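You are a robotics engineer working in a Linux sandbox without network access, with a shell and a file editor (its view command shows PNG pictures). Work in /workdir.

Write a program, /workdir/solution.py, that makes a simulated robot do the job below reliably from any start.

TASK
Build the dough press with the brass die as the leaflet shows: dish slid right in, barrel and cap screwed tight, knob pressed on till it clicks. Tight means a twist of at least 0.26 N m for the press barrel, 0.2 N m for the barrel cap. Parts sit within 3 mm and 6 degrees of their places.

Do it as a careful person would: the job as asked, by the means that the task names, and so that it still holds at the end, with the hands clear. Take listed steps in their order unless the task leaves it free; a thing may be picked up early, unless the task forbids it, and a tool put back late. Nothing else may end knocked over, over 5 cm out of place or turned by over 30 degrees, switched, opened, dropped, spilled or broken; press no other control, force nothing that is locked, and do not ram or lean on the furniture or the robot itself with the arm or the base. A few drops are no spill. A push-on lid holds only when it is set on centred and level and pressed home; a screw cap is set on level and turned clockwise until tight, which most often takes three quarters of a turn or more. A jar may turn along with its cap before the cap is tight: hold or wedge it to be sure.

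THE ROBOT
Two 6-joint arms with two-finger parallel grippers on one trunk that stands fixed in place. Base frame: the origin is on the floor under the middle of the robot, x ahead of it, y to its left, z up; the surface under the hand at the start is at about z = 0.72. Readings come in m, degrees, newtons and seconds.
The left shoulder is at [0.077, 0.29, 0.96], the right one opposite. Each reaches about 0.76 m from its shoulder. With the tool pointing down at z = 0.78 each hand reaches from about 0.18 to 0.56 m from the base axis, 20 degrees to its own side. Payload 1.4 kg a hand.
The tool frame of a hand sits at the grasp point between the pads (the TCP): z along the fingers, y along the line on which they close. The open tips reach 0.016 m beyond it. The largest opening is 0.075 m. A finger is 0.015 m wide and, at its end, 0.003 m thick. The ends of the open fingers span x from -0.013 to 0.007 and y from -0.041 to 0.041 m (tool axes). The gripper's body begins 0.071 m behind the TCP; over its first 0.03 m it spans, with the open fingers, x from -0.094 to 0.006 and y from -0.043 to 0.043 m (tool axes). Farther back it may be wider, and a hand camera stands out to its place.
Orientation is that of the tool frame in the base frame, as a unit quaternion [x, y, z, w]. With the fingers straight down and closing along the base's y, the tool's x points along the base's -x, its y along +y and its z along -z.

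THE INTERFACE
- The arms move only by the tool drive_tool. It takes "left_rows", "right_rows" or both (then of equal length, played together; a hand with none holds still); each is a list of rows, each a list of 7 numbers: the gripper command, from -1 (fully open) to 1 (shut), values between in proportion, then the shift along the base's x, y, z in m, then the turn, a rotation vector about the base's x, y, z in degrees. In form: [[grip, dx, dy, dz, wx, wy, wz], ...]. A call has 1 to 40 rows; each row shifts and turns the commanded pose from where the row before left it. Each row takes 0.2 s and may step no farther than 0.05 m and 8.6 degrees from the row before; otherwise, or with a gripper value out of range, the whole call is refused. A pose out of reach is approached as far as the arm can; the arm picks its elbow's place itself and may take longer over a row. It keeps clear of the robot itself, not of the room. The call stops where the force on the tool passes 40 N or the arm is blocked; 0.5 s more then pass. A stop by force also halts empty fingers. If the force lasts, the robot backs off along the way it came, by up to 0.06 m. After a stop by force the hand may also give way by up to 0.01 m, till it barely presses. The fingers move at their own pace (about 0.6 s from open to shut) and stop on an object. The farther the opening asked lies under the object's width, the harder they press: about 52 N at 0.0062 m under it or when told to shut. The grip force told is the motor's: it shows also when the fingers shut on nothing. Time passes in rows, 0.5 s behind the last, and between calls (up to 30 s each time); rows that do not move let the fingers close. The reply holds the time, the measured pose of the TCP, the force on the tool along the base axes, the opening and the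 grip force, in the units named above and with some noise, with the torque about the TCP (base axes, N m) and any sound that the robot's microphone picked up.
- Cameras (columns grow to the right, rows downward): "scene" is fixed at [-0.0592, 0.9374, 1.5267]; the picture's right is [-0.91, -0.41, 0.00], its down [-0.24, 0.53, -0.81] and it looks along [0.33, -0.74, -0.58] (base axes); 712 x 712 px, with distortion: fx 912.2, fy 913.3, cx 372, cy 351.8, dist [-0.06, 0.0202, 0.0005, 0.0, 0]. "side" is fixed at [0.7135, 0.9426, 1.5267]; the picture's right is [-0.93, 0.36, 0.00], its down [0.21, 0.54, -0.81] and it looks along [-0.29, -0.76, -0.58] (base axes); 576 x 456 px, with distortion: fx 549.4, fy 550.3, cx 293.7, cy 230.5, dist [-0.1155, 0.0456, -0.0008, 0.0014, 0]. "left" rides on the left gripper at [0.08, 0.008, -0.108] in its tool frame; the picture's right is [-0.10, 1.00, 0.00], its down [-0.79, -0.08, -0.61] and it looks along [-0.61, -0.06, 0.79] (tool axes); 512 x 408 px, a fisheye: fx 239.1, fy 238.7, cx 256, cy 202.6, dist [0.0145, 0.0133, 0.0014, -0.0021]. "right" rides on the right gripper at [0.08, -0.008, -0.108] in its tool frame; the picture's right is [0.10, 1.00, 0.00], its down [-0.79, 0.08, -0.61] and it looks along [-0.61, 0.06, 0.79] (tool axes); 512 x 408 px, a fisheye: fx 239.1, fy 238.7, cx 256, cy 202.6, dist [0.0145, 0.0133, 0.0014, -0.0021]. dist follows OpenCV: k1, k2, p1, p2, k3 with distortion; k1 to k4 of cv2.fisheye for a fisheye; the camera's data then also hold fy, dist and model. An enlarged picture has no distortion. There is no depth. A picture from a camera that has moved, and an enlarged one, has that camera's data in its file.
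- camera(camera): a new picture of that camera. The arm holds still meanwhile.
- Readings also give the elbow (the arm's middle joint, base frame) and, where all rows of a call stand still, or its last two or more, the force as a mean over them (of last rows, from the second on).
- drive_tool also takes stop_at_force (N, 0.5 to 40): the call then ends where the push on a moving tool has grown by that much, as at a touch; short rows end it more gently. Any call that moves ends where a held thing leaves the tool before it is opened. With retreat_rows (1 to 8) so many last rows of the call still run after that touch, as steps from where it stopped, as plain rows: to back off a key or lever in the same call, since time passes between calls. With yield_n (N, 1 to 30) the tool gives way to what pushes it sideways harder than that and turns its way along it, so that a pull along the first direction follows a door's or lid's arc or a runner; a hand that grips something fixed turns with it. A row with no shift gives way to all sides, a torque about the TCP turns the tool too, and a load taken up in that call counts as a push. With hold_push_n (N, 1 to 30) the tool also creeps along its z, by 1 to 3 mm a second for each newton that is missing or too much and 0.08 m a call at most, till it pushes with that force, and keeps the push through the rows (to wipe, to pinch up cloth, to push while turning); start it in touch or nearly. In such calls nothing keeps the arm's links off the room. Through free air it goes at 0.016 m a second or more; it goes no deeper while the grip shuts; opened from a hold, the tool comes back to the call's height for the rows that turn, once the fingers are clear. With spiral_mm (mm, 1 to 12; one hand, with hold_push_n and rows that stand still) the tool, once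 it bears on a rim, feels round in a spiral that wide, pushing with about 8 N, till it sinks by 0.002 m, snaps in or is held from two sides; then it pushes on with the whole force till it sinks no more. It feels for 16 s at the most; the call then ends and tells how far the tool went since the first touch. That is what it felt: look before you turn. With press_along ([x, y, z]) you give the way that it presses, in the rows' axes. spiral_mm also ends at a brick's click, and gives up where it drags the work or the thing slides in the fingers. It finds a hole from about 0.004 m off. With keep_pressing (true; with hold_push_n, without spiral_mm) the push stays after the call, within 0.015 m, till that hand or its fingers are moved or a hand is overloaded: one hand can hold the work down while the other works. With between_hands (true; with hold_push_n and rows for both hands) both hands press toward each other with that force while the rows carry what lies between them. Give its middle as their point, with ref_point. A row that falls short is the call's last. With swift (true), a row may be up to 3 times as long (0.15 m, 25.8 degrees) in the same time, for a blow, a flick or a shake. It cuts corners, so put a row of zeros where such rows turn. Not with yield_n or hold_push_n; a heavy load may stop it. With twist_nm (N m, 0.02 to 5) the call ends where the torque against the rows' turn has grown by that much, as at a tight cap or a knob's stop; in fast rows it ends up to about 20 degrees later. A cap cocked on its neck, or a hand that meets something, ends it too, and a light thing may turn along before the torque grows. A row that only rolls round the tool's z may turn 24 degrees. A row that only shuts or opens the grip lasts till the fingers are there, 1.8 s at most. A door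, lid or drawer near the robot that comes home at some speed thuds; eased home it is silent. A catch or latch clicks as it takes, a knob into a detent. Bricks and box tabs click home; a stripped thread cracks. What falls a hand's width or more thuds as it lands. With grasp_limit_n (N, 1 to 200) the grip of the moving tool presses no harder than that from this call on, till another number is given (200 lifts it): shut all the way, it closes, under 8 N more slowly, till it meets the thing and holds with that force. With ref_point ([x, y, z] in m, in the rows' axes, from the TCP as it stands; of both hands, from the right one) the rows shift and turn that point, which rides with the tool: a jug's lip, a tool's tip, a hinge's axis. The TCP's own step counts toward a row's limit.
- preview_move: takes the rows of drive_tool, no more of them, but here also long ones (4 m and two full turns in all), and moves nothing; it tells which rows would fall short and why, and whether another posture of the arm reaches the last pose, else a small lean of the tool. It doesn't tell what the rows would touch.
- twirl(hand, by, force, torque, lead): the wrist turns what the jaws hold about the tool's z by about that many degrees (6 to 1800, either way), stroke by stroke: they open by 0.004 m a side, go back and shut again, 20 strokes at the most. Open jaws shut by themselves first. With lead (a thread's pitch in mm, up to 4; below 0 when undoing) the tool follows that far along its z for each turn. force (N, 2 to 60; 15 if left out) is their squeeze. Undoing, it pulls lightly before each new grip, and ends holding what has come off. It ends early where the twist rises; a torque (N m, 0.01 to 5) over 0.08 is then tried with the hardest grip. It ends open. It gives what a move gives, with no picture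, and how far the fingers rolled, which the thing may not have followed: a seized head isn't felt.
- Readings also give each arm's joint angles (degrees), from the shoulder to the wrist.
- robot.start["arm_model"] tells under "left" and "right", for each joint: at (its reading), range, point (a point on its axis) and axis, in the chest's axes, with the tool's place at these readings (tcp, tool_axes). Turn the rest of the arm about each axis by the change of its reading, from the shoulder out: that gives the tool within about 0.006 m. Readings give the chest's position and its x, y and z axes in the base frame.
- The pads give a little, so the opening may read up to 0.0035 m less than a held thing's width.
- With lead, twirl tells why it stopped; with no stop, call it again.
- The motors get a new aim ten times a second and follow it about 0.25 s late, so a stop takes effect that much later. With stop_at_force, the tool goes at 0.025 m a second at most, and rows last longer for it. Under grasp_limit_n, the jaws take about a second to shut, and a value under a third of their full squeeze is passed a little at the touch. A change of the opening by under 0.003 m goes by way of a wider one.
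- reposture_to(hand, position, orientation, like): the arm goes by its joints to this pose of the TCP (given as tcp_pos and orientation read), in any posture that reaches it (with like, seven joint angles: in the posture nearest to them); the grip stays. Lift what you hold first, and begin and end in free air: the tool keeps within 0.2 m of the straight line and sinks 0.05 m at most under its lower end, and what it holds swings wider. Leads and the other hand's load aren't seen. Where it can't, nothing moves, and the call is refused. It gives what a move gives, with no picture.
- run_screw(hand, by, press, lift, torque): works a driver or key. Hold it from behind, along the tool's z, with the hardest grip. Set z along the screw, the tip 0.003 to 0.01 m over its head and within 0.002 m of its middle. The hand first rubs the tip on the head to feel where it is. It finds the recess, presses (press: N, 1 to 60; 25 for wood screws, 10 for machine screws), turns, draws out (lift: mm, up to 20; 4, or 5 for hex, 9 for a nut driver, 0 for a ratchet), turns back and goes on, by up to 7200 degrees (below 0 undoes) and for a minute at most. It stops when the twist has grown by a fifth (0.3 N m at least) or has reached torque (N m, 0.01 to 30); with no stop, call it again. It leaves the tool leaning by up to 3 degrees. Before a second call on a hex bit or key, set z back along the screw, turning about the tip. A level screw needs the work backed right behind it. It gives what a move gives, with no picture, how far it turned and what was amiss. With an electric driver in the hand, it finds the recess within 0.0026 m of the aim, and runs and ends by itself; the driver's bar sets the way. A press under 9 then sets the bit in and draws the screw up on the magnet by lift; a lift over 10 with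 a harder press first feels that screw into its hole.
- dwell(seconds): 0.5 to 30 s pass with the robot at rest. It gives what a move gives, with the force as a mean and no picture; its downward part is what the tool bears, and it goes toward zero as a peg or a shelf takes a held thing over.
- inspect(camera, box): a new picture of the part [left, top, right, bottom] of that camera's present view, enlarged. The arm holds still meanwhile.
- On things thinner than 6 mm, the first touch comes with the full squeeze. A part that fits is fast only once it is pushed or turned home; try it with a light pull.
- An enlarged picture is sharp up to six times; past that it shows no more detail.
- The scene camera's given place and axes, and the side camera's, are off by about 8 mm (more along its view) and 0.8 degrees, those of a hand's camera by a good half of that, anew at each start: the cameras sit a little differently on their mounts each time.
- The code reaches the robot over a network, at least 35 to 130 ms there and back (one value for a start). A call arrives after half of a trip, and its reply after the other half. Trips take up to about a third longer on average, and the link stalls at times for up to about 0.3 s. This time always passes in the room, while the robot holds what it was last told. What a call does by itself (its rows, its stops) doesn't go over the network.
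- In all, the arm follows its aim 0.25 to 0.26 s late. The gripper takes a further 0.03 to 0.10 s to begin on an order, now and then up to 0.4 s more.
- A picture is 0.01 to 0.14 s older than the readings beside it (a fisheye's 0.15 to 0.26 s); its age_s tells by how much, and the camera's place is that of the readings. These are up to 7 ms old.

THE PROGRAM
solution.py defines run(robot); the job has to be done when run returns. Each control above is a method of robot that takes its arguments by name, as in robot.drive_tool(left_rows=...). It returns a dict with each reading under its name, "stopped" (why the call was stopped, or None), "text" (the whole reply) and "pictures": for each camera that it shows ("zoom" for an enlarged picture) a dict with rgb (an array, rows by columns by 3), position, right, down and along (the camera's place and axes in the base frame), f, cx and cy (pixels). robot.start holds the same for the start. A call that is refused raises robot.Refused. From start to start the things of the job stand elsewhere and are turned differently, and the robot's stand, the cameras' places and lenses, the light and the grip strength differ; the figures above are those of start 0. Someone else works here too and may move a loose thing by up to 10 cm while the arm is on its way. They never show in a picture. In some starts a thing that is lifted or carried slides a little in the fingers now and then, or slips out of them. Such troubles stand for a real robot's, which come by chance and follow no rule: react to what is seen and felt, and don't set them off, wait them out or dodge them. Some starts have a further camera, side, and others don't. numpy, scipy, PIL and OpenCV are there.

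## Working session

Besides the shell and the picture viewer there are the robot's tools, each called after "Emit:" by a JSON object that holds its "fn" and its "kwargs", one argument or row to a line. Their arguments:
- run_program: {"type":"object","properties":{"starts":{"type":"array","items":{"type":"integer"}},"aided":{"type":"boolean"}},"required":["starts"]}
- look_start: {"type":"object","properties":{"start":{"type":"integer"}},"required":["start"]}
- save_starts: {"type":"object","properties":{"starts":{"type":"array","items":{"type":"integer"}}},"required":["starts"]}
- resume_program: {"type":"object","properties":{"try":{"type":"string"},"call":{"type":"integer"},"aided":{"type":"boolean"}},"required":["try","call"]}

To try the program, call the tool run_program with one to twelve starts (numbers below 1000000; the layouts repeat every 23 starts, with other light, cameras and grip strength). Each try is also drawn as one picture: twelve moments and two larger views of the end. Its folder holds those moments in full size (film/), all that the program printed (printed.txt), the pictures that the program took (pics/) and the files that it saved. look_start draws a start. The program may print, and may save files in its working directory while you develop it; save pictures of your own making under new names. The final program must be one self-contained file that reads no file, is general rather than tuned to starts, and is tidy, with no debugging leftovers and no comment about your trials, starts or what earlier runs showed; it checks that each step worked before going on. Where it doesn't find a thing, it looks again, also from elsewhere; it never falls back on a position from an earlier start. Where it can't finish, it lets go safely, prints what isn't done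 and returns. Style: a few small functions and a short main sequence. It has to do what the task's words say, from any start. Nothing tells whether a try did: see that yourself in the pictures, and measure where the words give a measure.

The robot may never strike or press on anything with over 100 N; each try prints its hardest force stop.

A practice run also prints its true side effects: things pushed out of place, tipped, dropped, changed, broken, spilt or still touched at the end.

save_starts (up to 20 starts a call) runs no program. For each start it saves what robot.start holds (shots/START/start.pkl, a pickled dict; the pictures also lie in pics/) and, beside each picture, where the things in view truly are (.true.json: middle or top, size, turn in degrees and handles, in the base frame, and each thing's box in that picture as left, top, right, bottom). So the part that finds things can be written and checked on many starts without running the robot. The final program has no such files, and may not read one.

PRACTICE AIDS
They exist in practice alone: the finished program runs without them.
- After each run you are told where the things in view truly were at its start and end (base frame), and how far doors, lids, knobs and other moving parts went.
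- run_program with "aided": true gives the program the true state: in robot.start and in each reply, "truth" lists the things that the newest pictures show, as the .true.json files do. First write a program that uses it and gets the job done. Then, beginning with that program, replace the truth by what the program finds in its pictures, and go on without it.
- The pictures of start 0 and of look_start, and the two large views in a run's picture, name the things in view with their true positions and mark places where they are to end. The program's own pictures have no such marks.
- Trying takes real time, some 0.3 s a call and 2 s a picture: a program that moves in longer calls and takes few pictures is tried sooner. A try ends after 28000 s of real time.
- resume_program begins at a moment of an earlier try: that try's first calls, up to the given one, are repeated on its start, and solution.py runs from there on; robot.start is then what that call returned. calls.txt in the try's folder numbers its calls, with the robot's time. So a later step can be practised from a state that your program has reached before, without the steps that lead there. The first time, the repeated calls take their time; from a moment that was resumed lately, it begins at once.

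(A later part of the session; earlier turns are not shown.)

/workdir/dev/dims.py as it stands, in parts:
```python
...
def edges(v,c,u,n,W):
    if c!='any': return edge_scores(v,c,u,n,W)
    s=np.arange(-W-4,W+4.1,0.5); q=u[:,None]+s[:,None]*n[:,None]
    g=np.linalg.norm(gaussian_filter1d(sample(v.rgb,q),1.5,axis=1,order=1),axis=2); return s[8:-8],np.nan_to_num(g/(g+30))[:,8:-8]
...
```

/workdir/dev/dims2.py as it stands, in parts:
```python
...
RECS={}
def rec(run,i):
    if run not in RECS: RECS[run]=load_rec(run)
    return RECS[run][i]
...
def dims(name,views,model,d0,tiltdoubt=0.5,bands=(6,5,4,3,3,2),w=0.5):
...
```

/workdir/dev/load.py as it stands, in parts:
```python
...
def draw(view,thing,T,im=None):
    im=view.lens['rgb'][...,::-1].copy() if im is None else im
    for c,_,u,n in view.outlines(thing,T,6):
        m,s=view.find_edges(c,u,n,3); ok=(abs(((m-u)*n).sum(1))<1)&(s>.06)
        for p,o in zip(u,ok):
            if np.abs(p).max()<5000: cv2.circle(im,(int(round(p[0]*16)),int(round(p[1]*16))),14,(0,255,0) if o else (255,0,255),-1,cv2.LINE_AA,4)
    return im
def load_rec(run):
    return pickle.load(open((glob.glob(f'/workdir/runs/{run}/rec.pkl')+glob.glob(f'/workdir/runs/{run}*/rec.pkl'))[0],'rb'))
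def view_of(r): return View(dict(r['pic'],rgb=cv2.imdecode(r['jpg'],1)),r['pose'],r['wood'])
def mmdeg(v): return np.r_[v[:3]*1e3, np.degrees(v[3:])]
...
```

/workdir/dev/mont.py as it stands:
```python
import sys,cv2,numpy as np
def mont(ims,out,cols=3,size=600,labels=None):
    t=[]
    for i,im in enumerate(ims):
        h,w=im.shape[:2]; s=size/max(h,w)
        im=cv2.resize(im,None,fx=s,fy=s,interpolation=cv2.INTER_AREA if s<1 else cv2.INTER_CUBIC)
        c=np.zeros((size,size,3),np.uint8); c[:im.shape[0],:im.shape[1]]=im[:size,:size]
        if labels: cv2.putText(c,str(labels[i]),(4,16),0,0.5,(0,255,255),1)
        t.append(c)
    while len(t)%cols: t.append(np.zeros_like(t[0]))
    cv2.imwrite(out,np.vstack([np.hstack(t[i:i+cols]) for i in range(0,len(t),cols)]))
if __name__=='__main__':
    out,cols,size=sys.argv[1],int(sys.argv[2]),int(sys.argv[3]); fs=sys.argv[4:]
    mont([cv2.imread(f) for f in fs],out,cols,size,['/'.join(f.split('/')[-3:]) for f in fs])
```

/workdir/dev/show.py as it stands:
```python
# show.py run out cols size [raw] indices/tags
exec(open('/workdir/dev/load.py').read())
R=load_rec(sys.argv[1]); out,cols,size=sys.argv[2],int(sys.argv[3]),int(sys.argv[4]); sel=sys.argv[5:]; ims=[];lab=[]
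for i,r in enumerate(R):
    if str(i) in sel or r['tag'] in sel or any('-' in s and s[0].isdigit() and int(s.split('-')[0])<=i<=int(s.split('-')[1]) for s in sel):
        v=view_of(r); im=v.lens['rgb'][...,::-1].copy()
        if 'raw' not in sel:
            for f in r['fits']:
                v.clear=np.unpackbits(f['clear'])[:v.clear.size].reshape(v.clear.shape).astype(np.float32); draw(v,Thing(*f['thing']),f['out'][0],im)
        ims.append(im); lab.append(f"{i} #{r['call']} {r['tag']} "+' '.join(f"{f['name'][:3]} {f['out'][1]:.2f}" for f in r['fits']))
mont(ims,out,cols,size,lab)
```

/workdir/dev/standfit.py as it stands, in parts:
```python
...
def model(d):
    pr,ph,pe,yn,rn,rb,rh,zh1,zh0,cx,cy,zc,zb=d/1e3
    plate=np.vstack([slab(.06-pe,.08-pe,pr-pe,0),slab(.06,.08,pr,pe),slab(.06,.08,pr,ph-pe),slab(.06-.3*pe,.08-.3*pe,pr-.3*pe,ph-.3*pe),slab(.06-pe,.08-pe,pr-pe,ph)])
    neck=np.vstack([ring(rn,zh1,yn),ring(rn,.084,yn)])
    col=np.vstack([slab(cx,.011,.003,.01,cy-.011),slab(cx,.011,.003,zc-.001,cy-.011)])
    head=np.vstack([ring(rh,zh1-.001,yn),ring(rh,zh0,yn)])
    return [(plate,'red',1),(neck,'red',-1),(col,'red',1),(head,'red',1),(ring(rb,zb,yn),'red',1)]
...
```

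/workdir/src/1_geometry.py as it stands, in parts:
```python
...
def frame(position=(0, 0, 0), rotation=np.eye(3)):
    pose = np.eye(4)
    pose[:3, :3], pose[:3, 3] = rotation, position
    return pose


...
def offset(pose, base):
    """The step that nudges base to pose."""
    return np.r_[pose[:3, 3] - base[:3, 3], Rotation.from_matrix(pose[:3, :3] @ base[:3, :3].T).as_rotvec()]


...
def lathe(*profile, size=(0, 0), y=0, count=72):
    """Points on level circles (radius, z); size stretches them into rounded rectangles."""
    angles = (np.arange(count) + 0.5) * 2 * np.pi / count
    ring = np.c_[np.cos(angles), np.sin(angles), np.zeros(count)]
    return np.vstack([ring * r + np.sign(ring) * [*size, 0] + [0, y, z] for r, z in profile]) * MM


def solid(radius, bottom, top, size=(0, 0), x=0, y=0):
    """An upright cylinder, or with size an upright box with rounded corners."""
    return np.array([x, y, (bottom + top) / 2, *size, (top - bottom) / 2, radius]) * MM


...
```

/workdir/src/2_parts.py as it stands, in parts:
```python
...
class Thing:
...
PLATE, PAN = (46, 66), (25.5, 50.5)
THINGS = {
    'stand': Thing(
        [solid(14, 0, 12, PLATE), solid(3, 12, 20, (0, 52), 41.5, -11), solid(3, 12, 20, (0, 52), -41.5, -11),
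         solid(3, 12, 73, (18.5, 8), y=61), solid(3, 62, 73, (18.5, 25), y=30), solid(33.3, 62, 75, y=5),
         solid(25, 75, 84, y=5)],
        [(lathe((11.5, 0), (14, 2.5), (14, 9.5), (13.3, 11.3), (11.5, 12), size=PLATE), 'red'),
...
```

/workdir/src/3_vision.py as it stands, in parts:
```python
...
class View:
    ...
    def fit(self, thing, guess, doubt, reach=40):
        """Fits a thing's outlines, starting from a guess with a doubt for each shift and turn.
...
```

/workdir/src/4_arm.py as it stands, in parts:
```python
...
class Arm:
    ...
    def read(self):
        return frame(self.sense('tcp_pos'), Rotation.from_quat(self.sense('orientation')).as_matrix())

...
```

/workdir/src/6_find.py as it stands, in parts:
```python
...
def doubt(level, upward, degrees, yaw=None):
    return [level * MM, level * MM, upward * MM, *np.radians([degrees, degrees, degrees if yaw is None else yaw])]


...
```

View /tmp/a.png

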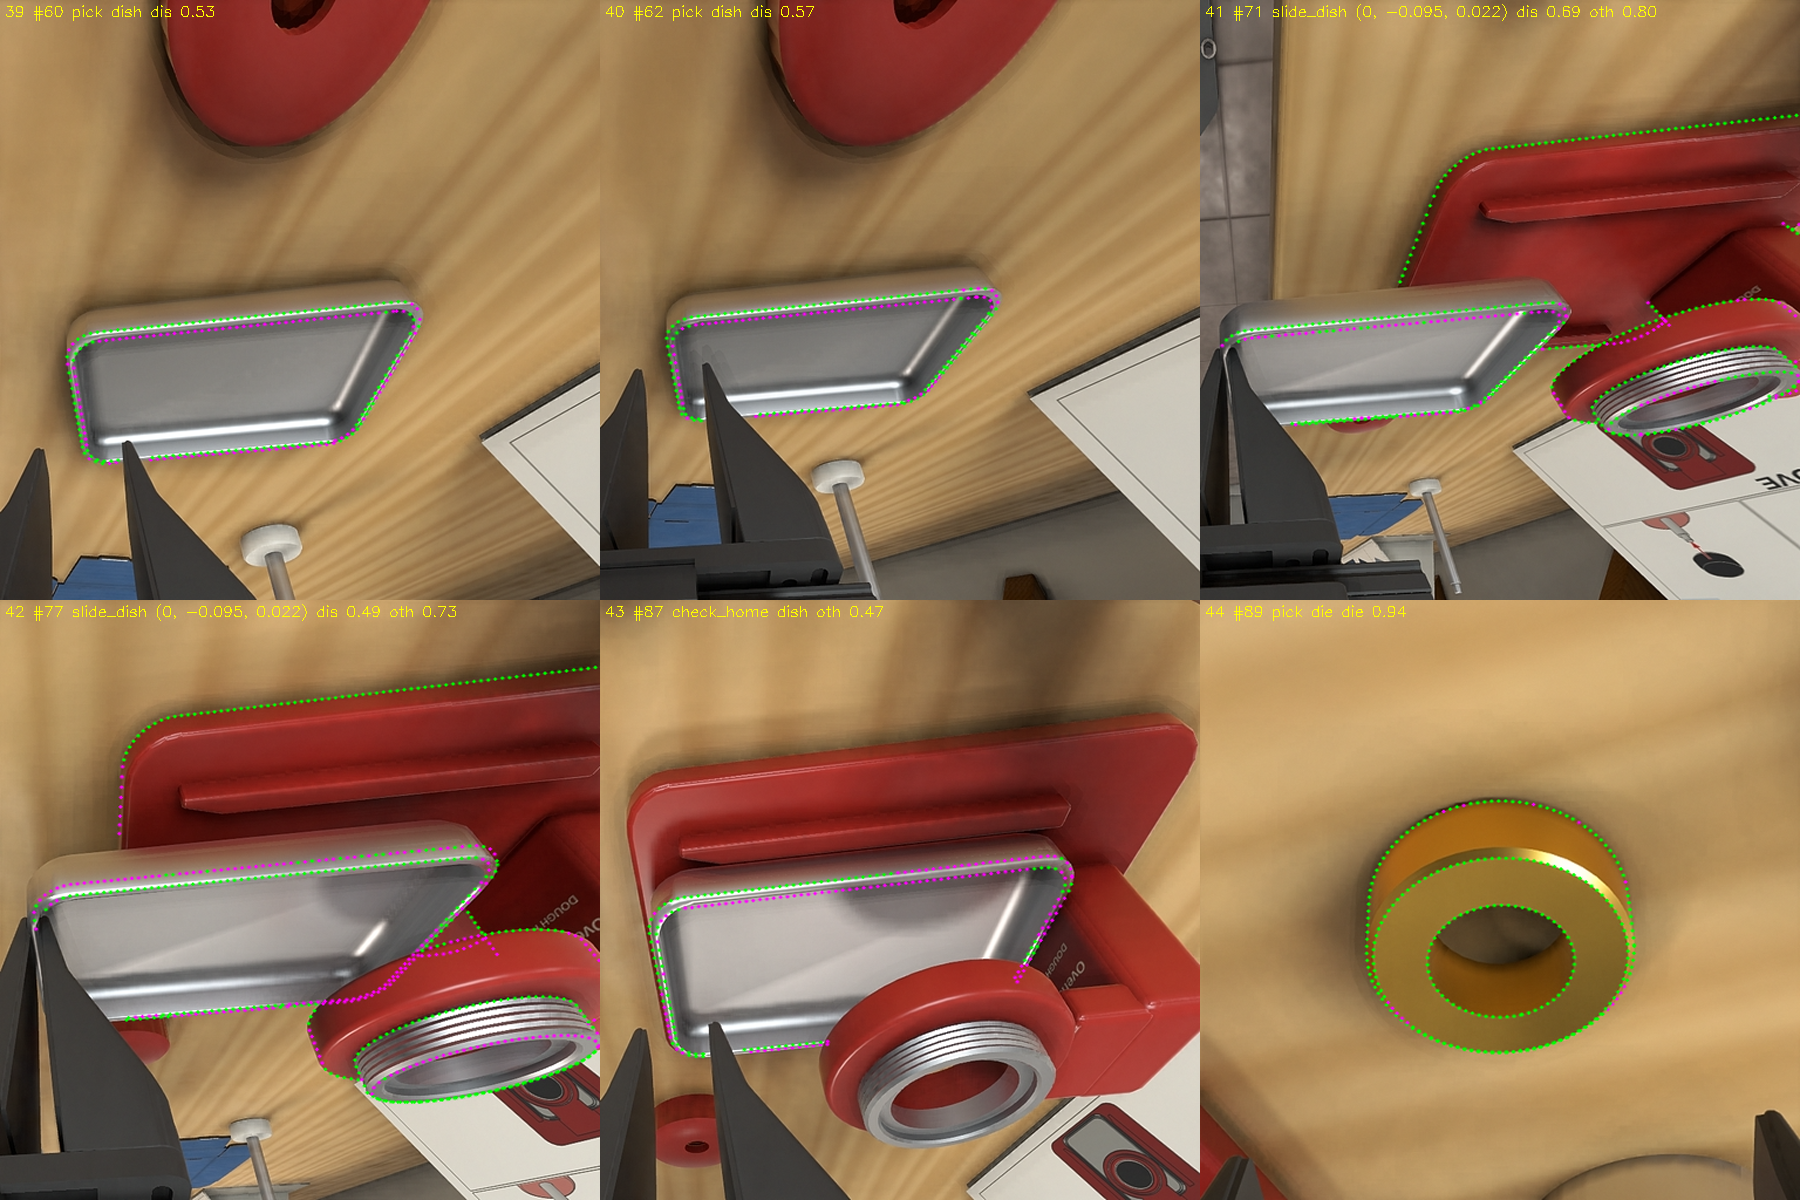

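```bash
cd /workdir && cat > dev/t.py <<'E'
exec(open('/workdir/dev/load.py').read())
R=load_rec('014_start0'); ims=[]
for i,box in ((43,(20,200,280,460)),(40,(40,250,300,510)),(42,(280,250,600,570))):
    im=view_of(R[i]).lens['rgb'][...,::-1]; s=im.shape[0]/600; b=[int(x*s) for x in box]; print(im.shape); ims.append(cv2.resize(im[b[1]:b[3],b[0]:b[2]],(640,640),interpolation=cv2.INTER_CUBIC))
for k in (0,4,12):
    for r in load_rec(f'013_start{k}'):
        if r['tag']=='zoom dish': ims.append(view_of(r).lens['rgb'][...,::-1]); break
mont(ims,'/tmp/a.png',3,640,['']*6)
E
python3 dev/t.py
```

```text
(512, 512, 3)
(512, 512, 3)
(512, 512, 3)
```

View /tmp/a.png

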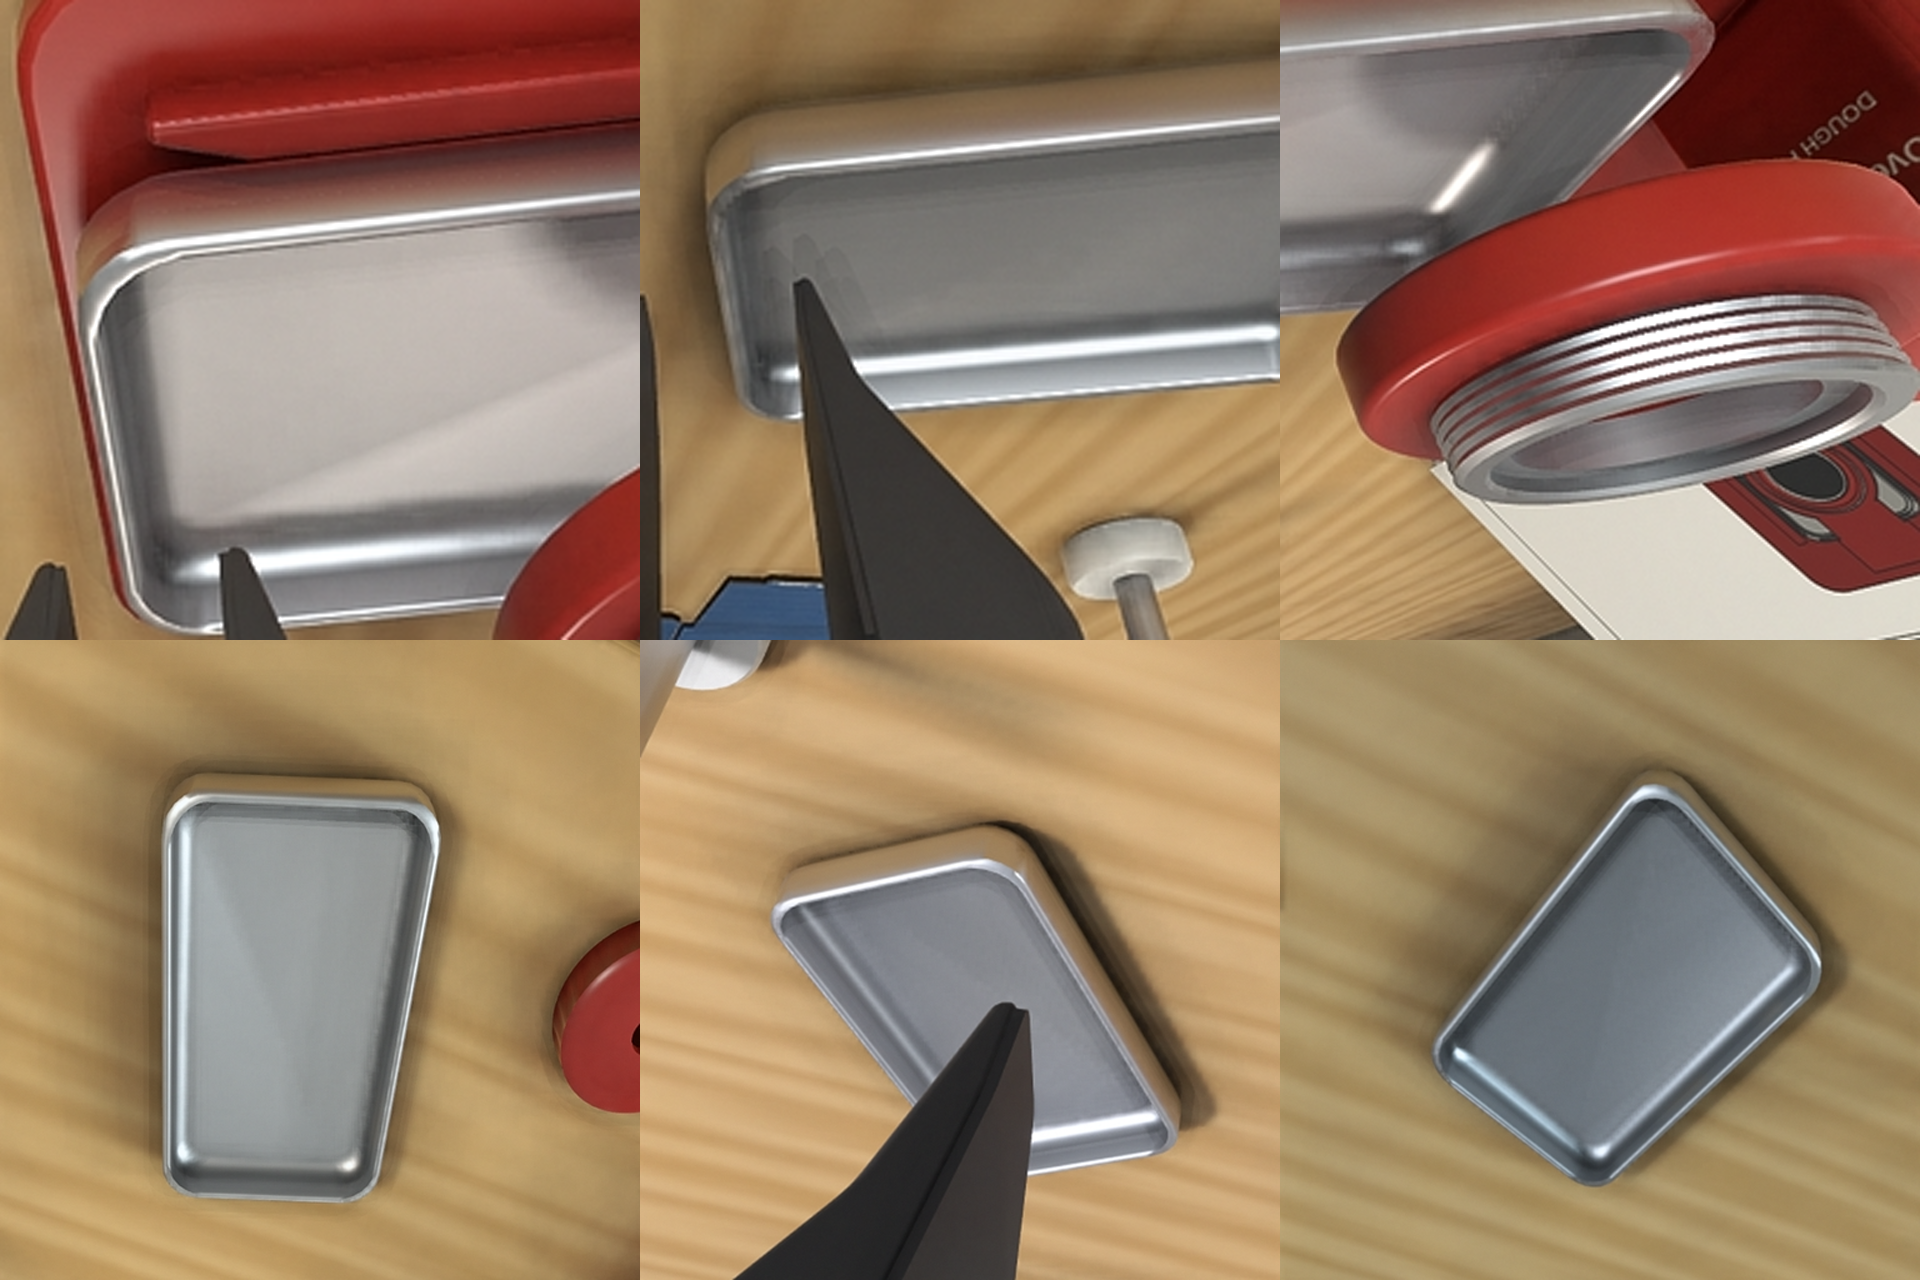

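```bash
cd /workdir && cat >> dev/dims2.py <<'E'
def fs(run,*idx,k=0):
    out=[]
    for i in idx:
        r=rec(run,i); v=view_of(r); f=r['fits'][k]; v.clear=np.unpackbits(f['clear'])[:v.clear.size].reshape(v.clear.shape).astype(np.float32); out.append((v,f['out'][0]))
    return out
def zooms(name,*ks):
    out=[]
    for k in ks:
        run=f'013_start{k}'; rec(run,0)
        out+=[x for i,r in enumerate(RECS[run]) if r['tag']=='zoom '+name for x in fs(run,i)][:1]
    return out
E
cat > dev/t.py <<'E'
exec(open('/workdir/dev/dims2.py').read())
def dish(c,zo,ri,zi):
    P=(37.5-c,62.5-c)
    return Thing([solid(c,0,17,P)],[(lathe((c,zo),(c,16.8),(c-.37,17.65),(c-1.25,18),size=P),'grey'),(lathe((c-ri,zi),size=P),'any')])
V=zooms('dish',0,1,4,12,17,21)+fs('014_start0',39,40,41)
ims=dims('dish',V,dish,dict(c=11,zo=15.5,ri=2.1,zi=17.6))
mont(ims,'/tmp/a.png',3,600,['']*9)
E
time python3 dev/t.py
```

```text
dish 0.26 {'c': 11.9, 'zo': 17.19, 'ri': 2.34, 'zi': 17.08}
  share 0.87 depth err 0.8 of 378 [ 0.35  0.02 -0.71 -0.21  0.32]
  share 0.92 depth err 2.6 of 448 [ 1.23  0.04 -2.35  0.02 -0.39]
  share 0.85 depth err -0.2 of 506 [-0.59  0.04 -0.34  0.44 -0.28]
  share 0.87 depth err -1.3 of 387 [-0.81  0.02  1.08 -0.3  -0.06]
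  share 0.80 depth err 1.3 of 374 [ 0.14  0.1  -1.42 -0.05  0.08]
  share 0.90 depth err -0.2 of 404 [-0.53  0.45 -0.06  0.34  0.14]
  share 0.73 depth err -0.1 of 212 [ 0.06  1.   -0.59  0.08  0.02]
  share 0.62 depth err -0.3 of 183 [-0.02  1.13 -0.56 -0.   -0.07]
  share 0.56 depth err -1.5 of 172 [-0.3   1.89 -0.1   0.05 -0.01]
real	0m5.611s
user	0m8.345s
sys	0m0.293s
```

View /tmp/a.png

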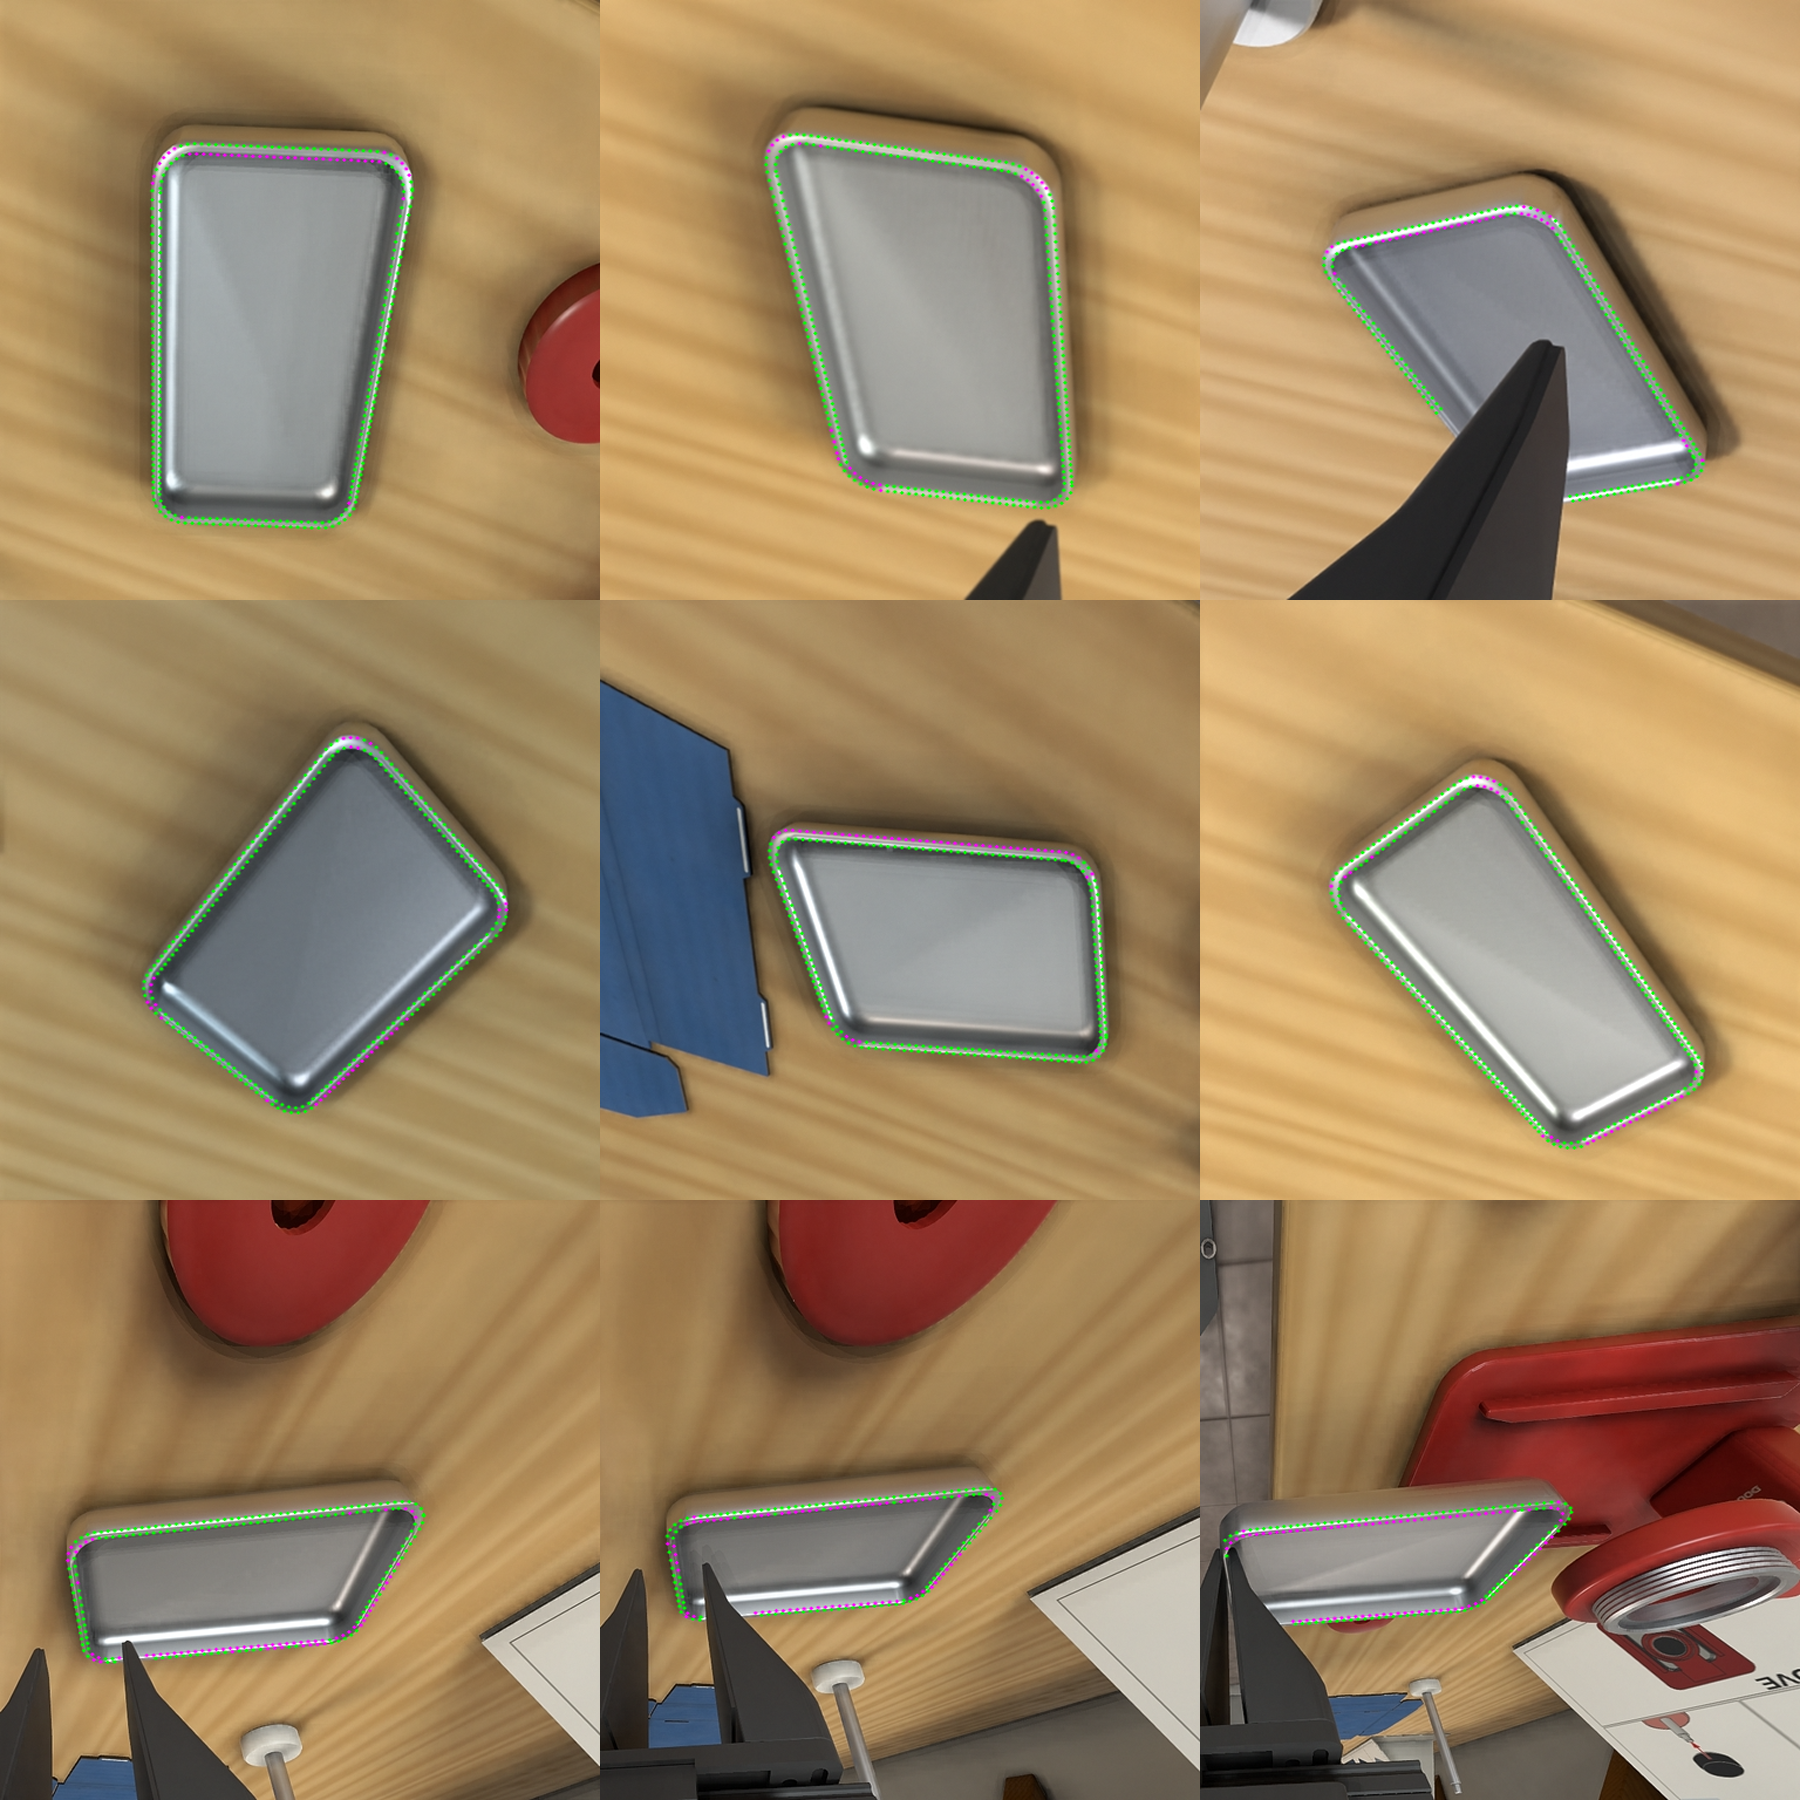

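```bash
cd /workdir && cat >> dev/dims2.py <<'E'
def tune(name,V,model,d,steps=(.6,.3),D=None,rounds=2):
    D=D or doubt(4,4,.7,2)
    def sc(d):
        th=model(**d); return np.mean([v.fit(th,g,D,15)[1] for v,g in V])
    best=sc(d); print(name,'start %.3f'%best)
    for st in steps:
        for _ in range(rounds):
            imp=False
            for k in d:
                for sg in (1,-1):
                    t=dict(d); t[k]=round(d[k]+sg*st,2); s=sc(t)
                    if s>best+.002: best,d,imp=s,t,True; break
            if not imp: break
    print(name,'%.3f'%best,d); th=model(**d); ims=[]
    for v,g in V:
        T,s=v.fit(th,g,D,15); print('   %.2f'%s,mmdeg(offset(T,g))[:5].round(1)); ims.append(draw(v,th,T))
    return ims
E
cat > dev/t.py <<'E'
exec(open('/workdir/dev/dims2.py').read())
def dish(c,zo,ri,zi):
    P=(37.5-c,62.5-c)
    return Thing([solid(c,0,17,P)],[(lathe((c,zo),(c-.37,17.65),(c-1.25,18),size=P),'grey'),(lathe((c-ri,zi),size=P),'any')])
V=zooms('dish',0,1,4,12,17,21)+fs('014_start0',39,40,41,42)
ims=tune('dish',V,dish,dict(c=10,zo=16.5,ri=2.1,zi=17.6))
mont(ims[4:],'/tmp/a.png',3,600,['']*9)
E
time python3 dev/t.py
```

```text
dish start 0.739
dish 0.765 {'c': 10.6, 'zo': 16.5, 'ri': 2.1, 'zi': 17.9}
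   0.81 [ 1.   0.4 -2.4 -0.2  0.3]
   0.71 [ 0.6 -0.2 -1.6 -0.4  0. ]
   0.74 [ 0.5 -0.2 -1.4  0.  -0.2]
   0.81 [ 0.  -0.1 -1.3 -0.4  0.1]
   0.85 [ 0.4 -0.3 -1.9 -0.4  0.1]
   0.84 [ 0.3 -0.1 -1.4 -0.4 -0.1]
   0.74 [-0.2  0.3 -1.   0.  -0.1]
   0.80 [-0.1  0.5 -0.9 -0.1  0.1]
   0.83 [ 0.4  0.1 -1.  -0.3  0.2]
   0.52 [ 0.9 -0.3 -1.1  0.1  0.1]
real	0m17.625s
user	0m16.761s
sys	0m0.941s
```

```bash
cd /workdir && python3 dev/show.py 014_start0 /tmp/b.png 3 600 46 51 56 57 60 62
```

```text
(no output)
```

View /tmp/b.png

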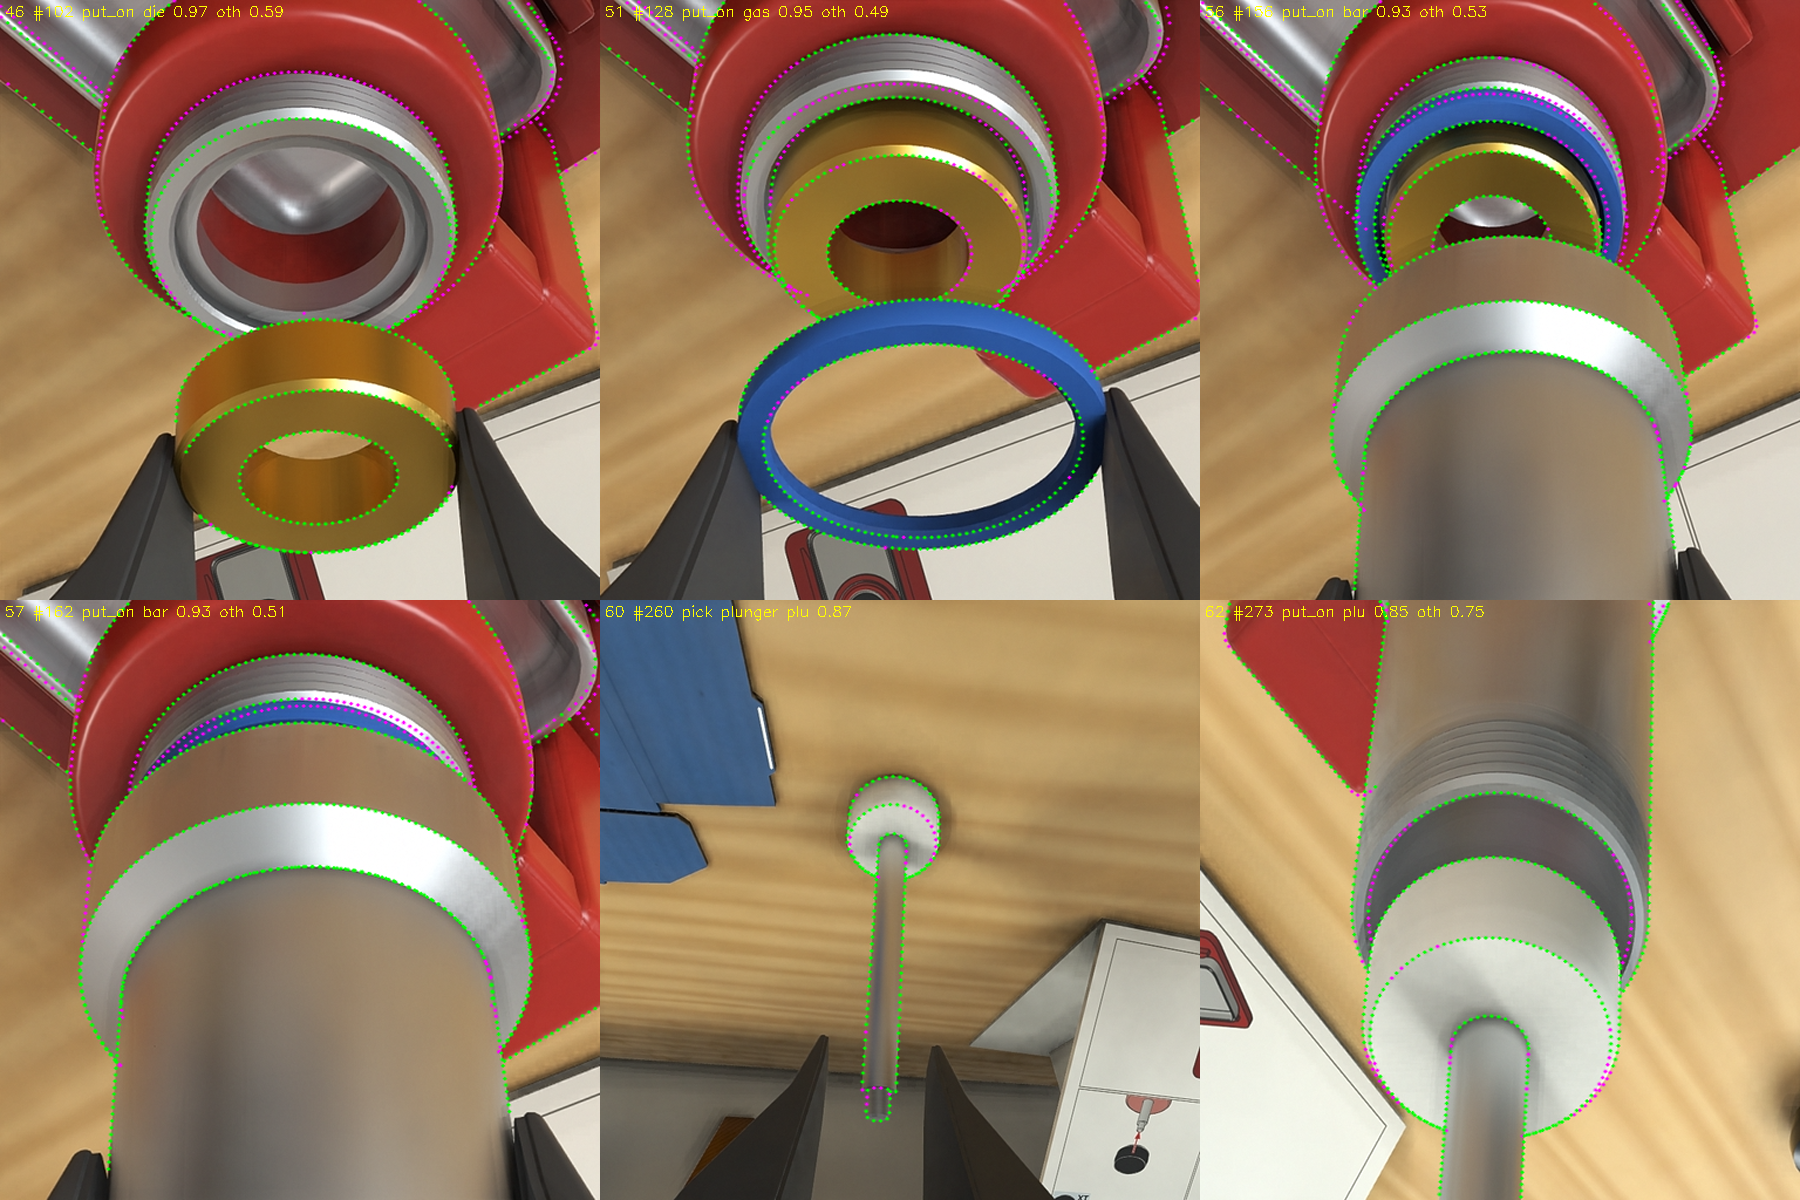

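```bash
cd /workdir && cat > dev/t.py <<'E'
exec(open('/workdir/dev/dims2.py').read())
R=load_rec('014_start0')
print([(i,r['tag'][:5],[f['name'][:3] for f in r['fits']]) for i,r in enumerate(R) if r['tag'].startswith('calib')])
def fs2(run,*idx):
    out=[]
    for i in idx:
        r=rec(run,i); v=view_of(r); f=r['fits'][-1]; v.clear=np.unpackbits(f['clear'])[:v.clear.size].reshape(v.clear.shape).astype(np.float32)
        T=f['out'][0]
        if f['name']=='other':
            top=f['thing'][0][0]  # plate solid
            T=T@frame(top[:3]-THINGS['stand'].solids[0][:3])
        out.append((v,T))
    return out
S=THINGS['stand']
def stand(hr,h0,h1,hy,nr,n0,n1,tr,cy,cx,ct,cz):
    return Thing(S.solids+[solid(12,12,30,PAN,y=-12.5)][:0],[S.edges[0],(lathe((3,10),(3,cz),size=(cx,ct),y=cy),'red'),(lathe((hr-1,h0),(hr,h0+1),(hr,h1),y=hy),'red'),
       (lathe((nr,n0),(nr,n1),(tr,85),y=hy),'-red'),(lathe((tr,85),y=hy),'any')])
cal=[i for i,r in enumerate(R) if r['tag'].startswith('calib') and r['fits'][-1]['name']=='stand']
V=fs2('014_start0',46,47,41,42,*cal[::2])
ims=dims('stand',V,stand,dict(hr=33.3,h0=62,h1=74.4,hy=5,nr=25,n0=75.5,n1=84,tr=24,cy=61.2,cx=18.5,ct=8,cz=72),tiltdoubt=1.5)
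mont(ims[:6],'/tmp/a.png',3,600,['']*9)
E
time python3 dev/t.py
```

```text
[(2, 'calib', ['oth']), (3, 'calib', ['sta']), (4, 'calib', ['oth']), (5, 'calib', ['sta']), (6, 'calib', ['sta']), (7, 'calib', ['sta']), (8, 'calib', ['sta']), (9, 'calib', ['oth']), (10, 'calib', ['sta']), (11, 'calib', ['oth']), (12, 'calib', ['sta']), (13, 'calib', ['sta']), (14, 'calib', ['sta']), (15, 'calib', ['sta'])]
stand 0.17 {'hr': 34.14, 'h0': 62.09, 'h1': 73.43, 'hy': 5.11, 'nr': 25.16, 'n0': 75.82, 'n1': 83.9, 'tr': 24.2, 'cy': 61.49, 'cx': 18.49, 'ct': 8.16, 'cz': 72.32}
  share 0.86 depth err 1.6 of 240 [ 0.7  -0.88 -1.22 -0.11 -0.  ]
  share 0.82 depth err 1.0 of 216 [ 0.3  -0.64 -0.81 -0.07  0.18]
  share 0.84 depth err 0.3 of 252 [ 0.09 -0.19 -0.17 -0.12 -0.05]
  share 0.85 depth err 0.3 of 207 [ 0.11 -0.25 -0.16 -0.21 -0.14]
  share 0.80 depth err 0.5 of 369 [ 0.03 -0.1  -0.51  0.09  0.09]
  share 0.85 depth err 0.3 of 368 [ 0.17 -0.17 -0.22 -0.06 -0.03]
  share 0.83 depth err 0.6 of 308 [ 0.04 -0.13 -0.58  0.07  0.14]
  share 0.85 depth err 0.4 of 341 [-0.11  0.18 -0.43 -0.13  0.07]
  share 0.85 depth err 0.3 of 331 [ 0.14 -0.01 -0.3  -0.03 -0.01]
real	0m8.493s
user	0m11.729s
sys	0m0.152s
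```

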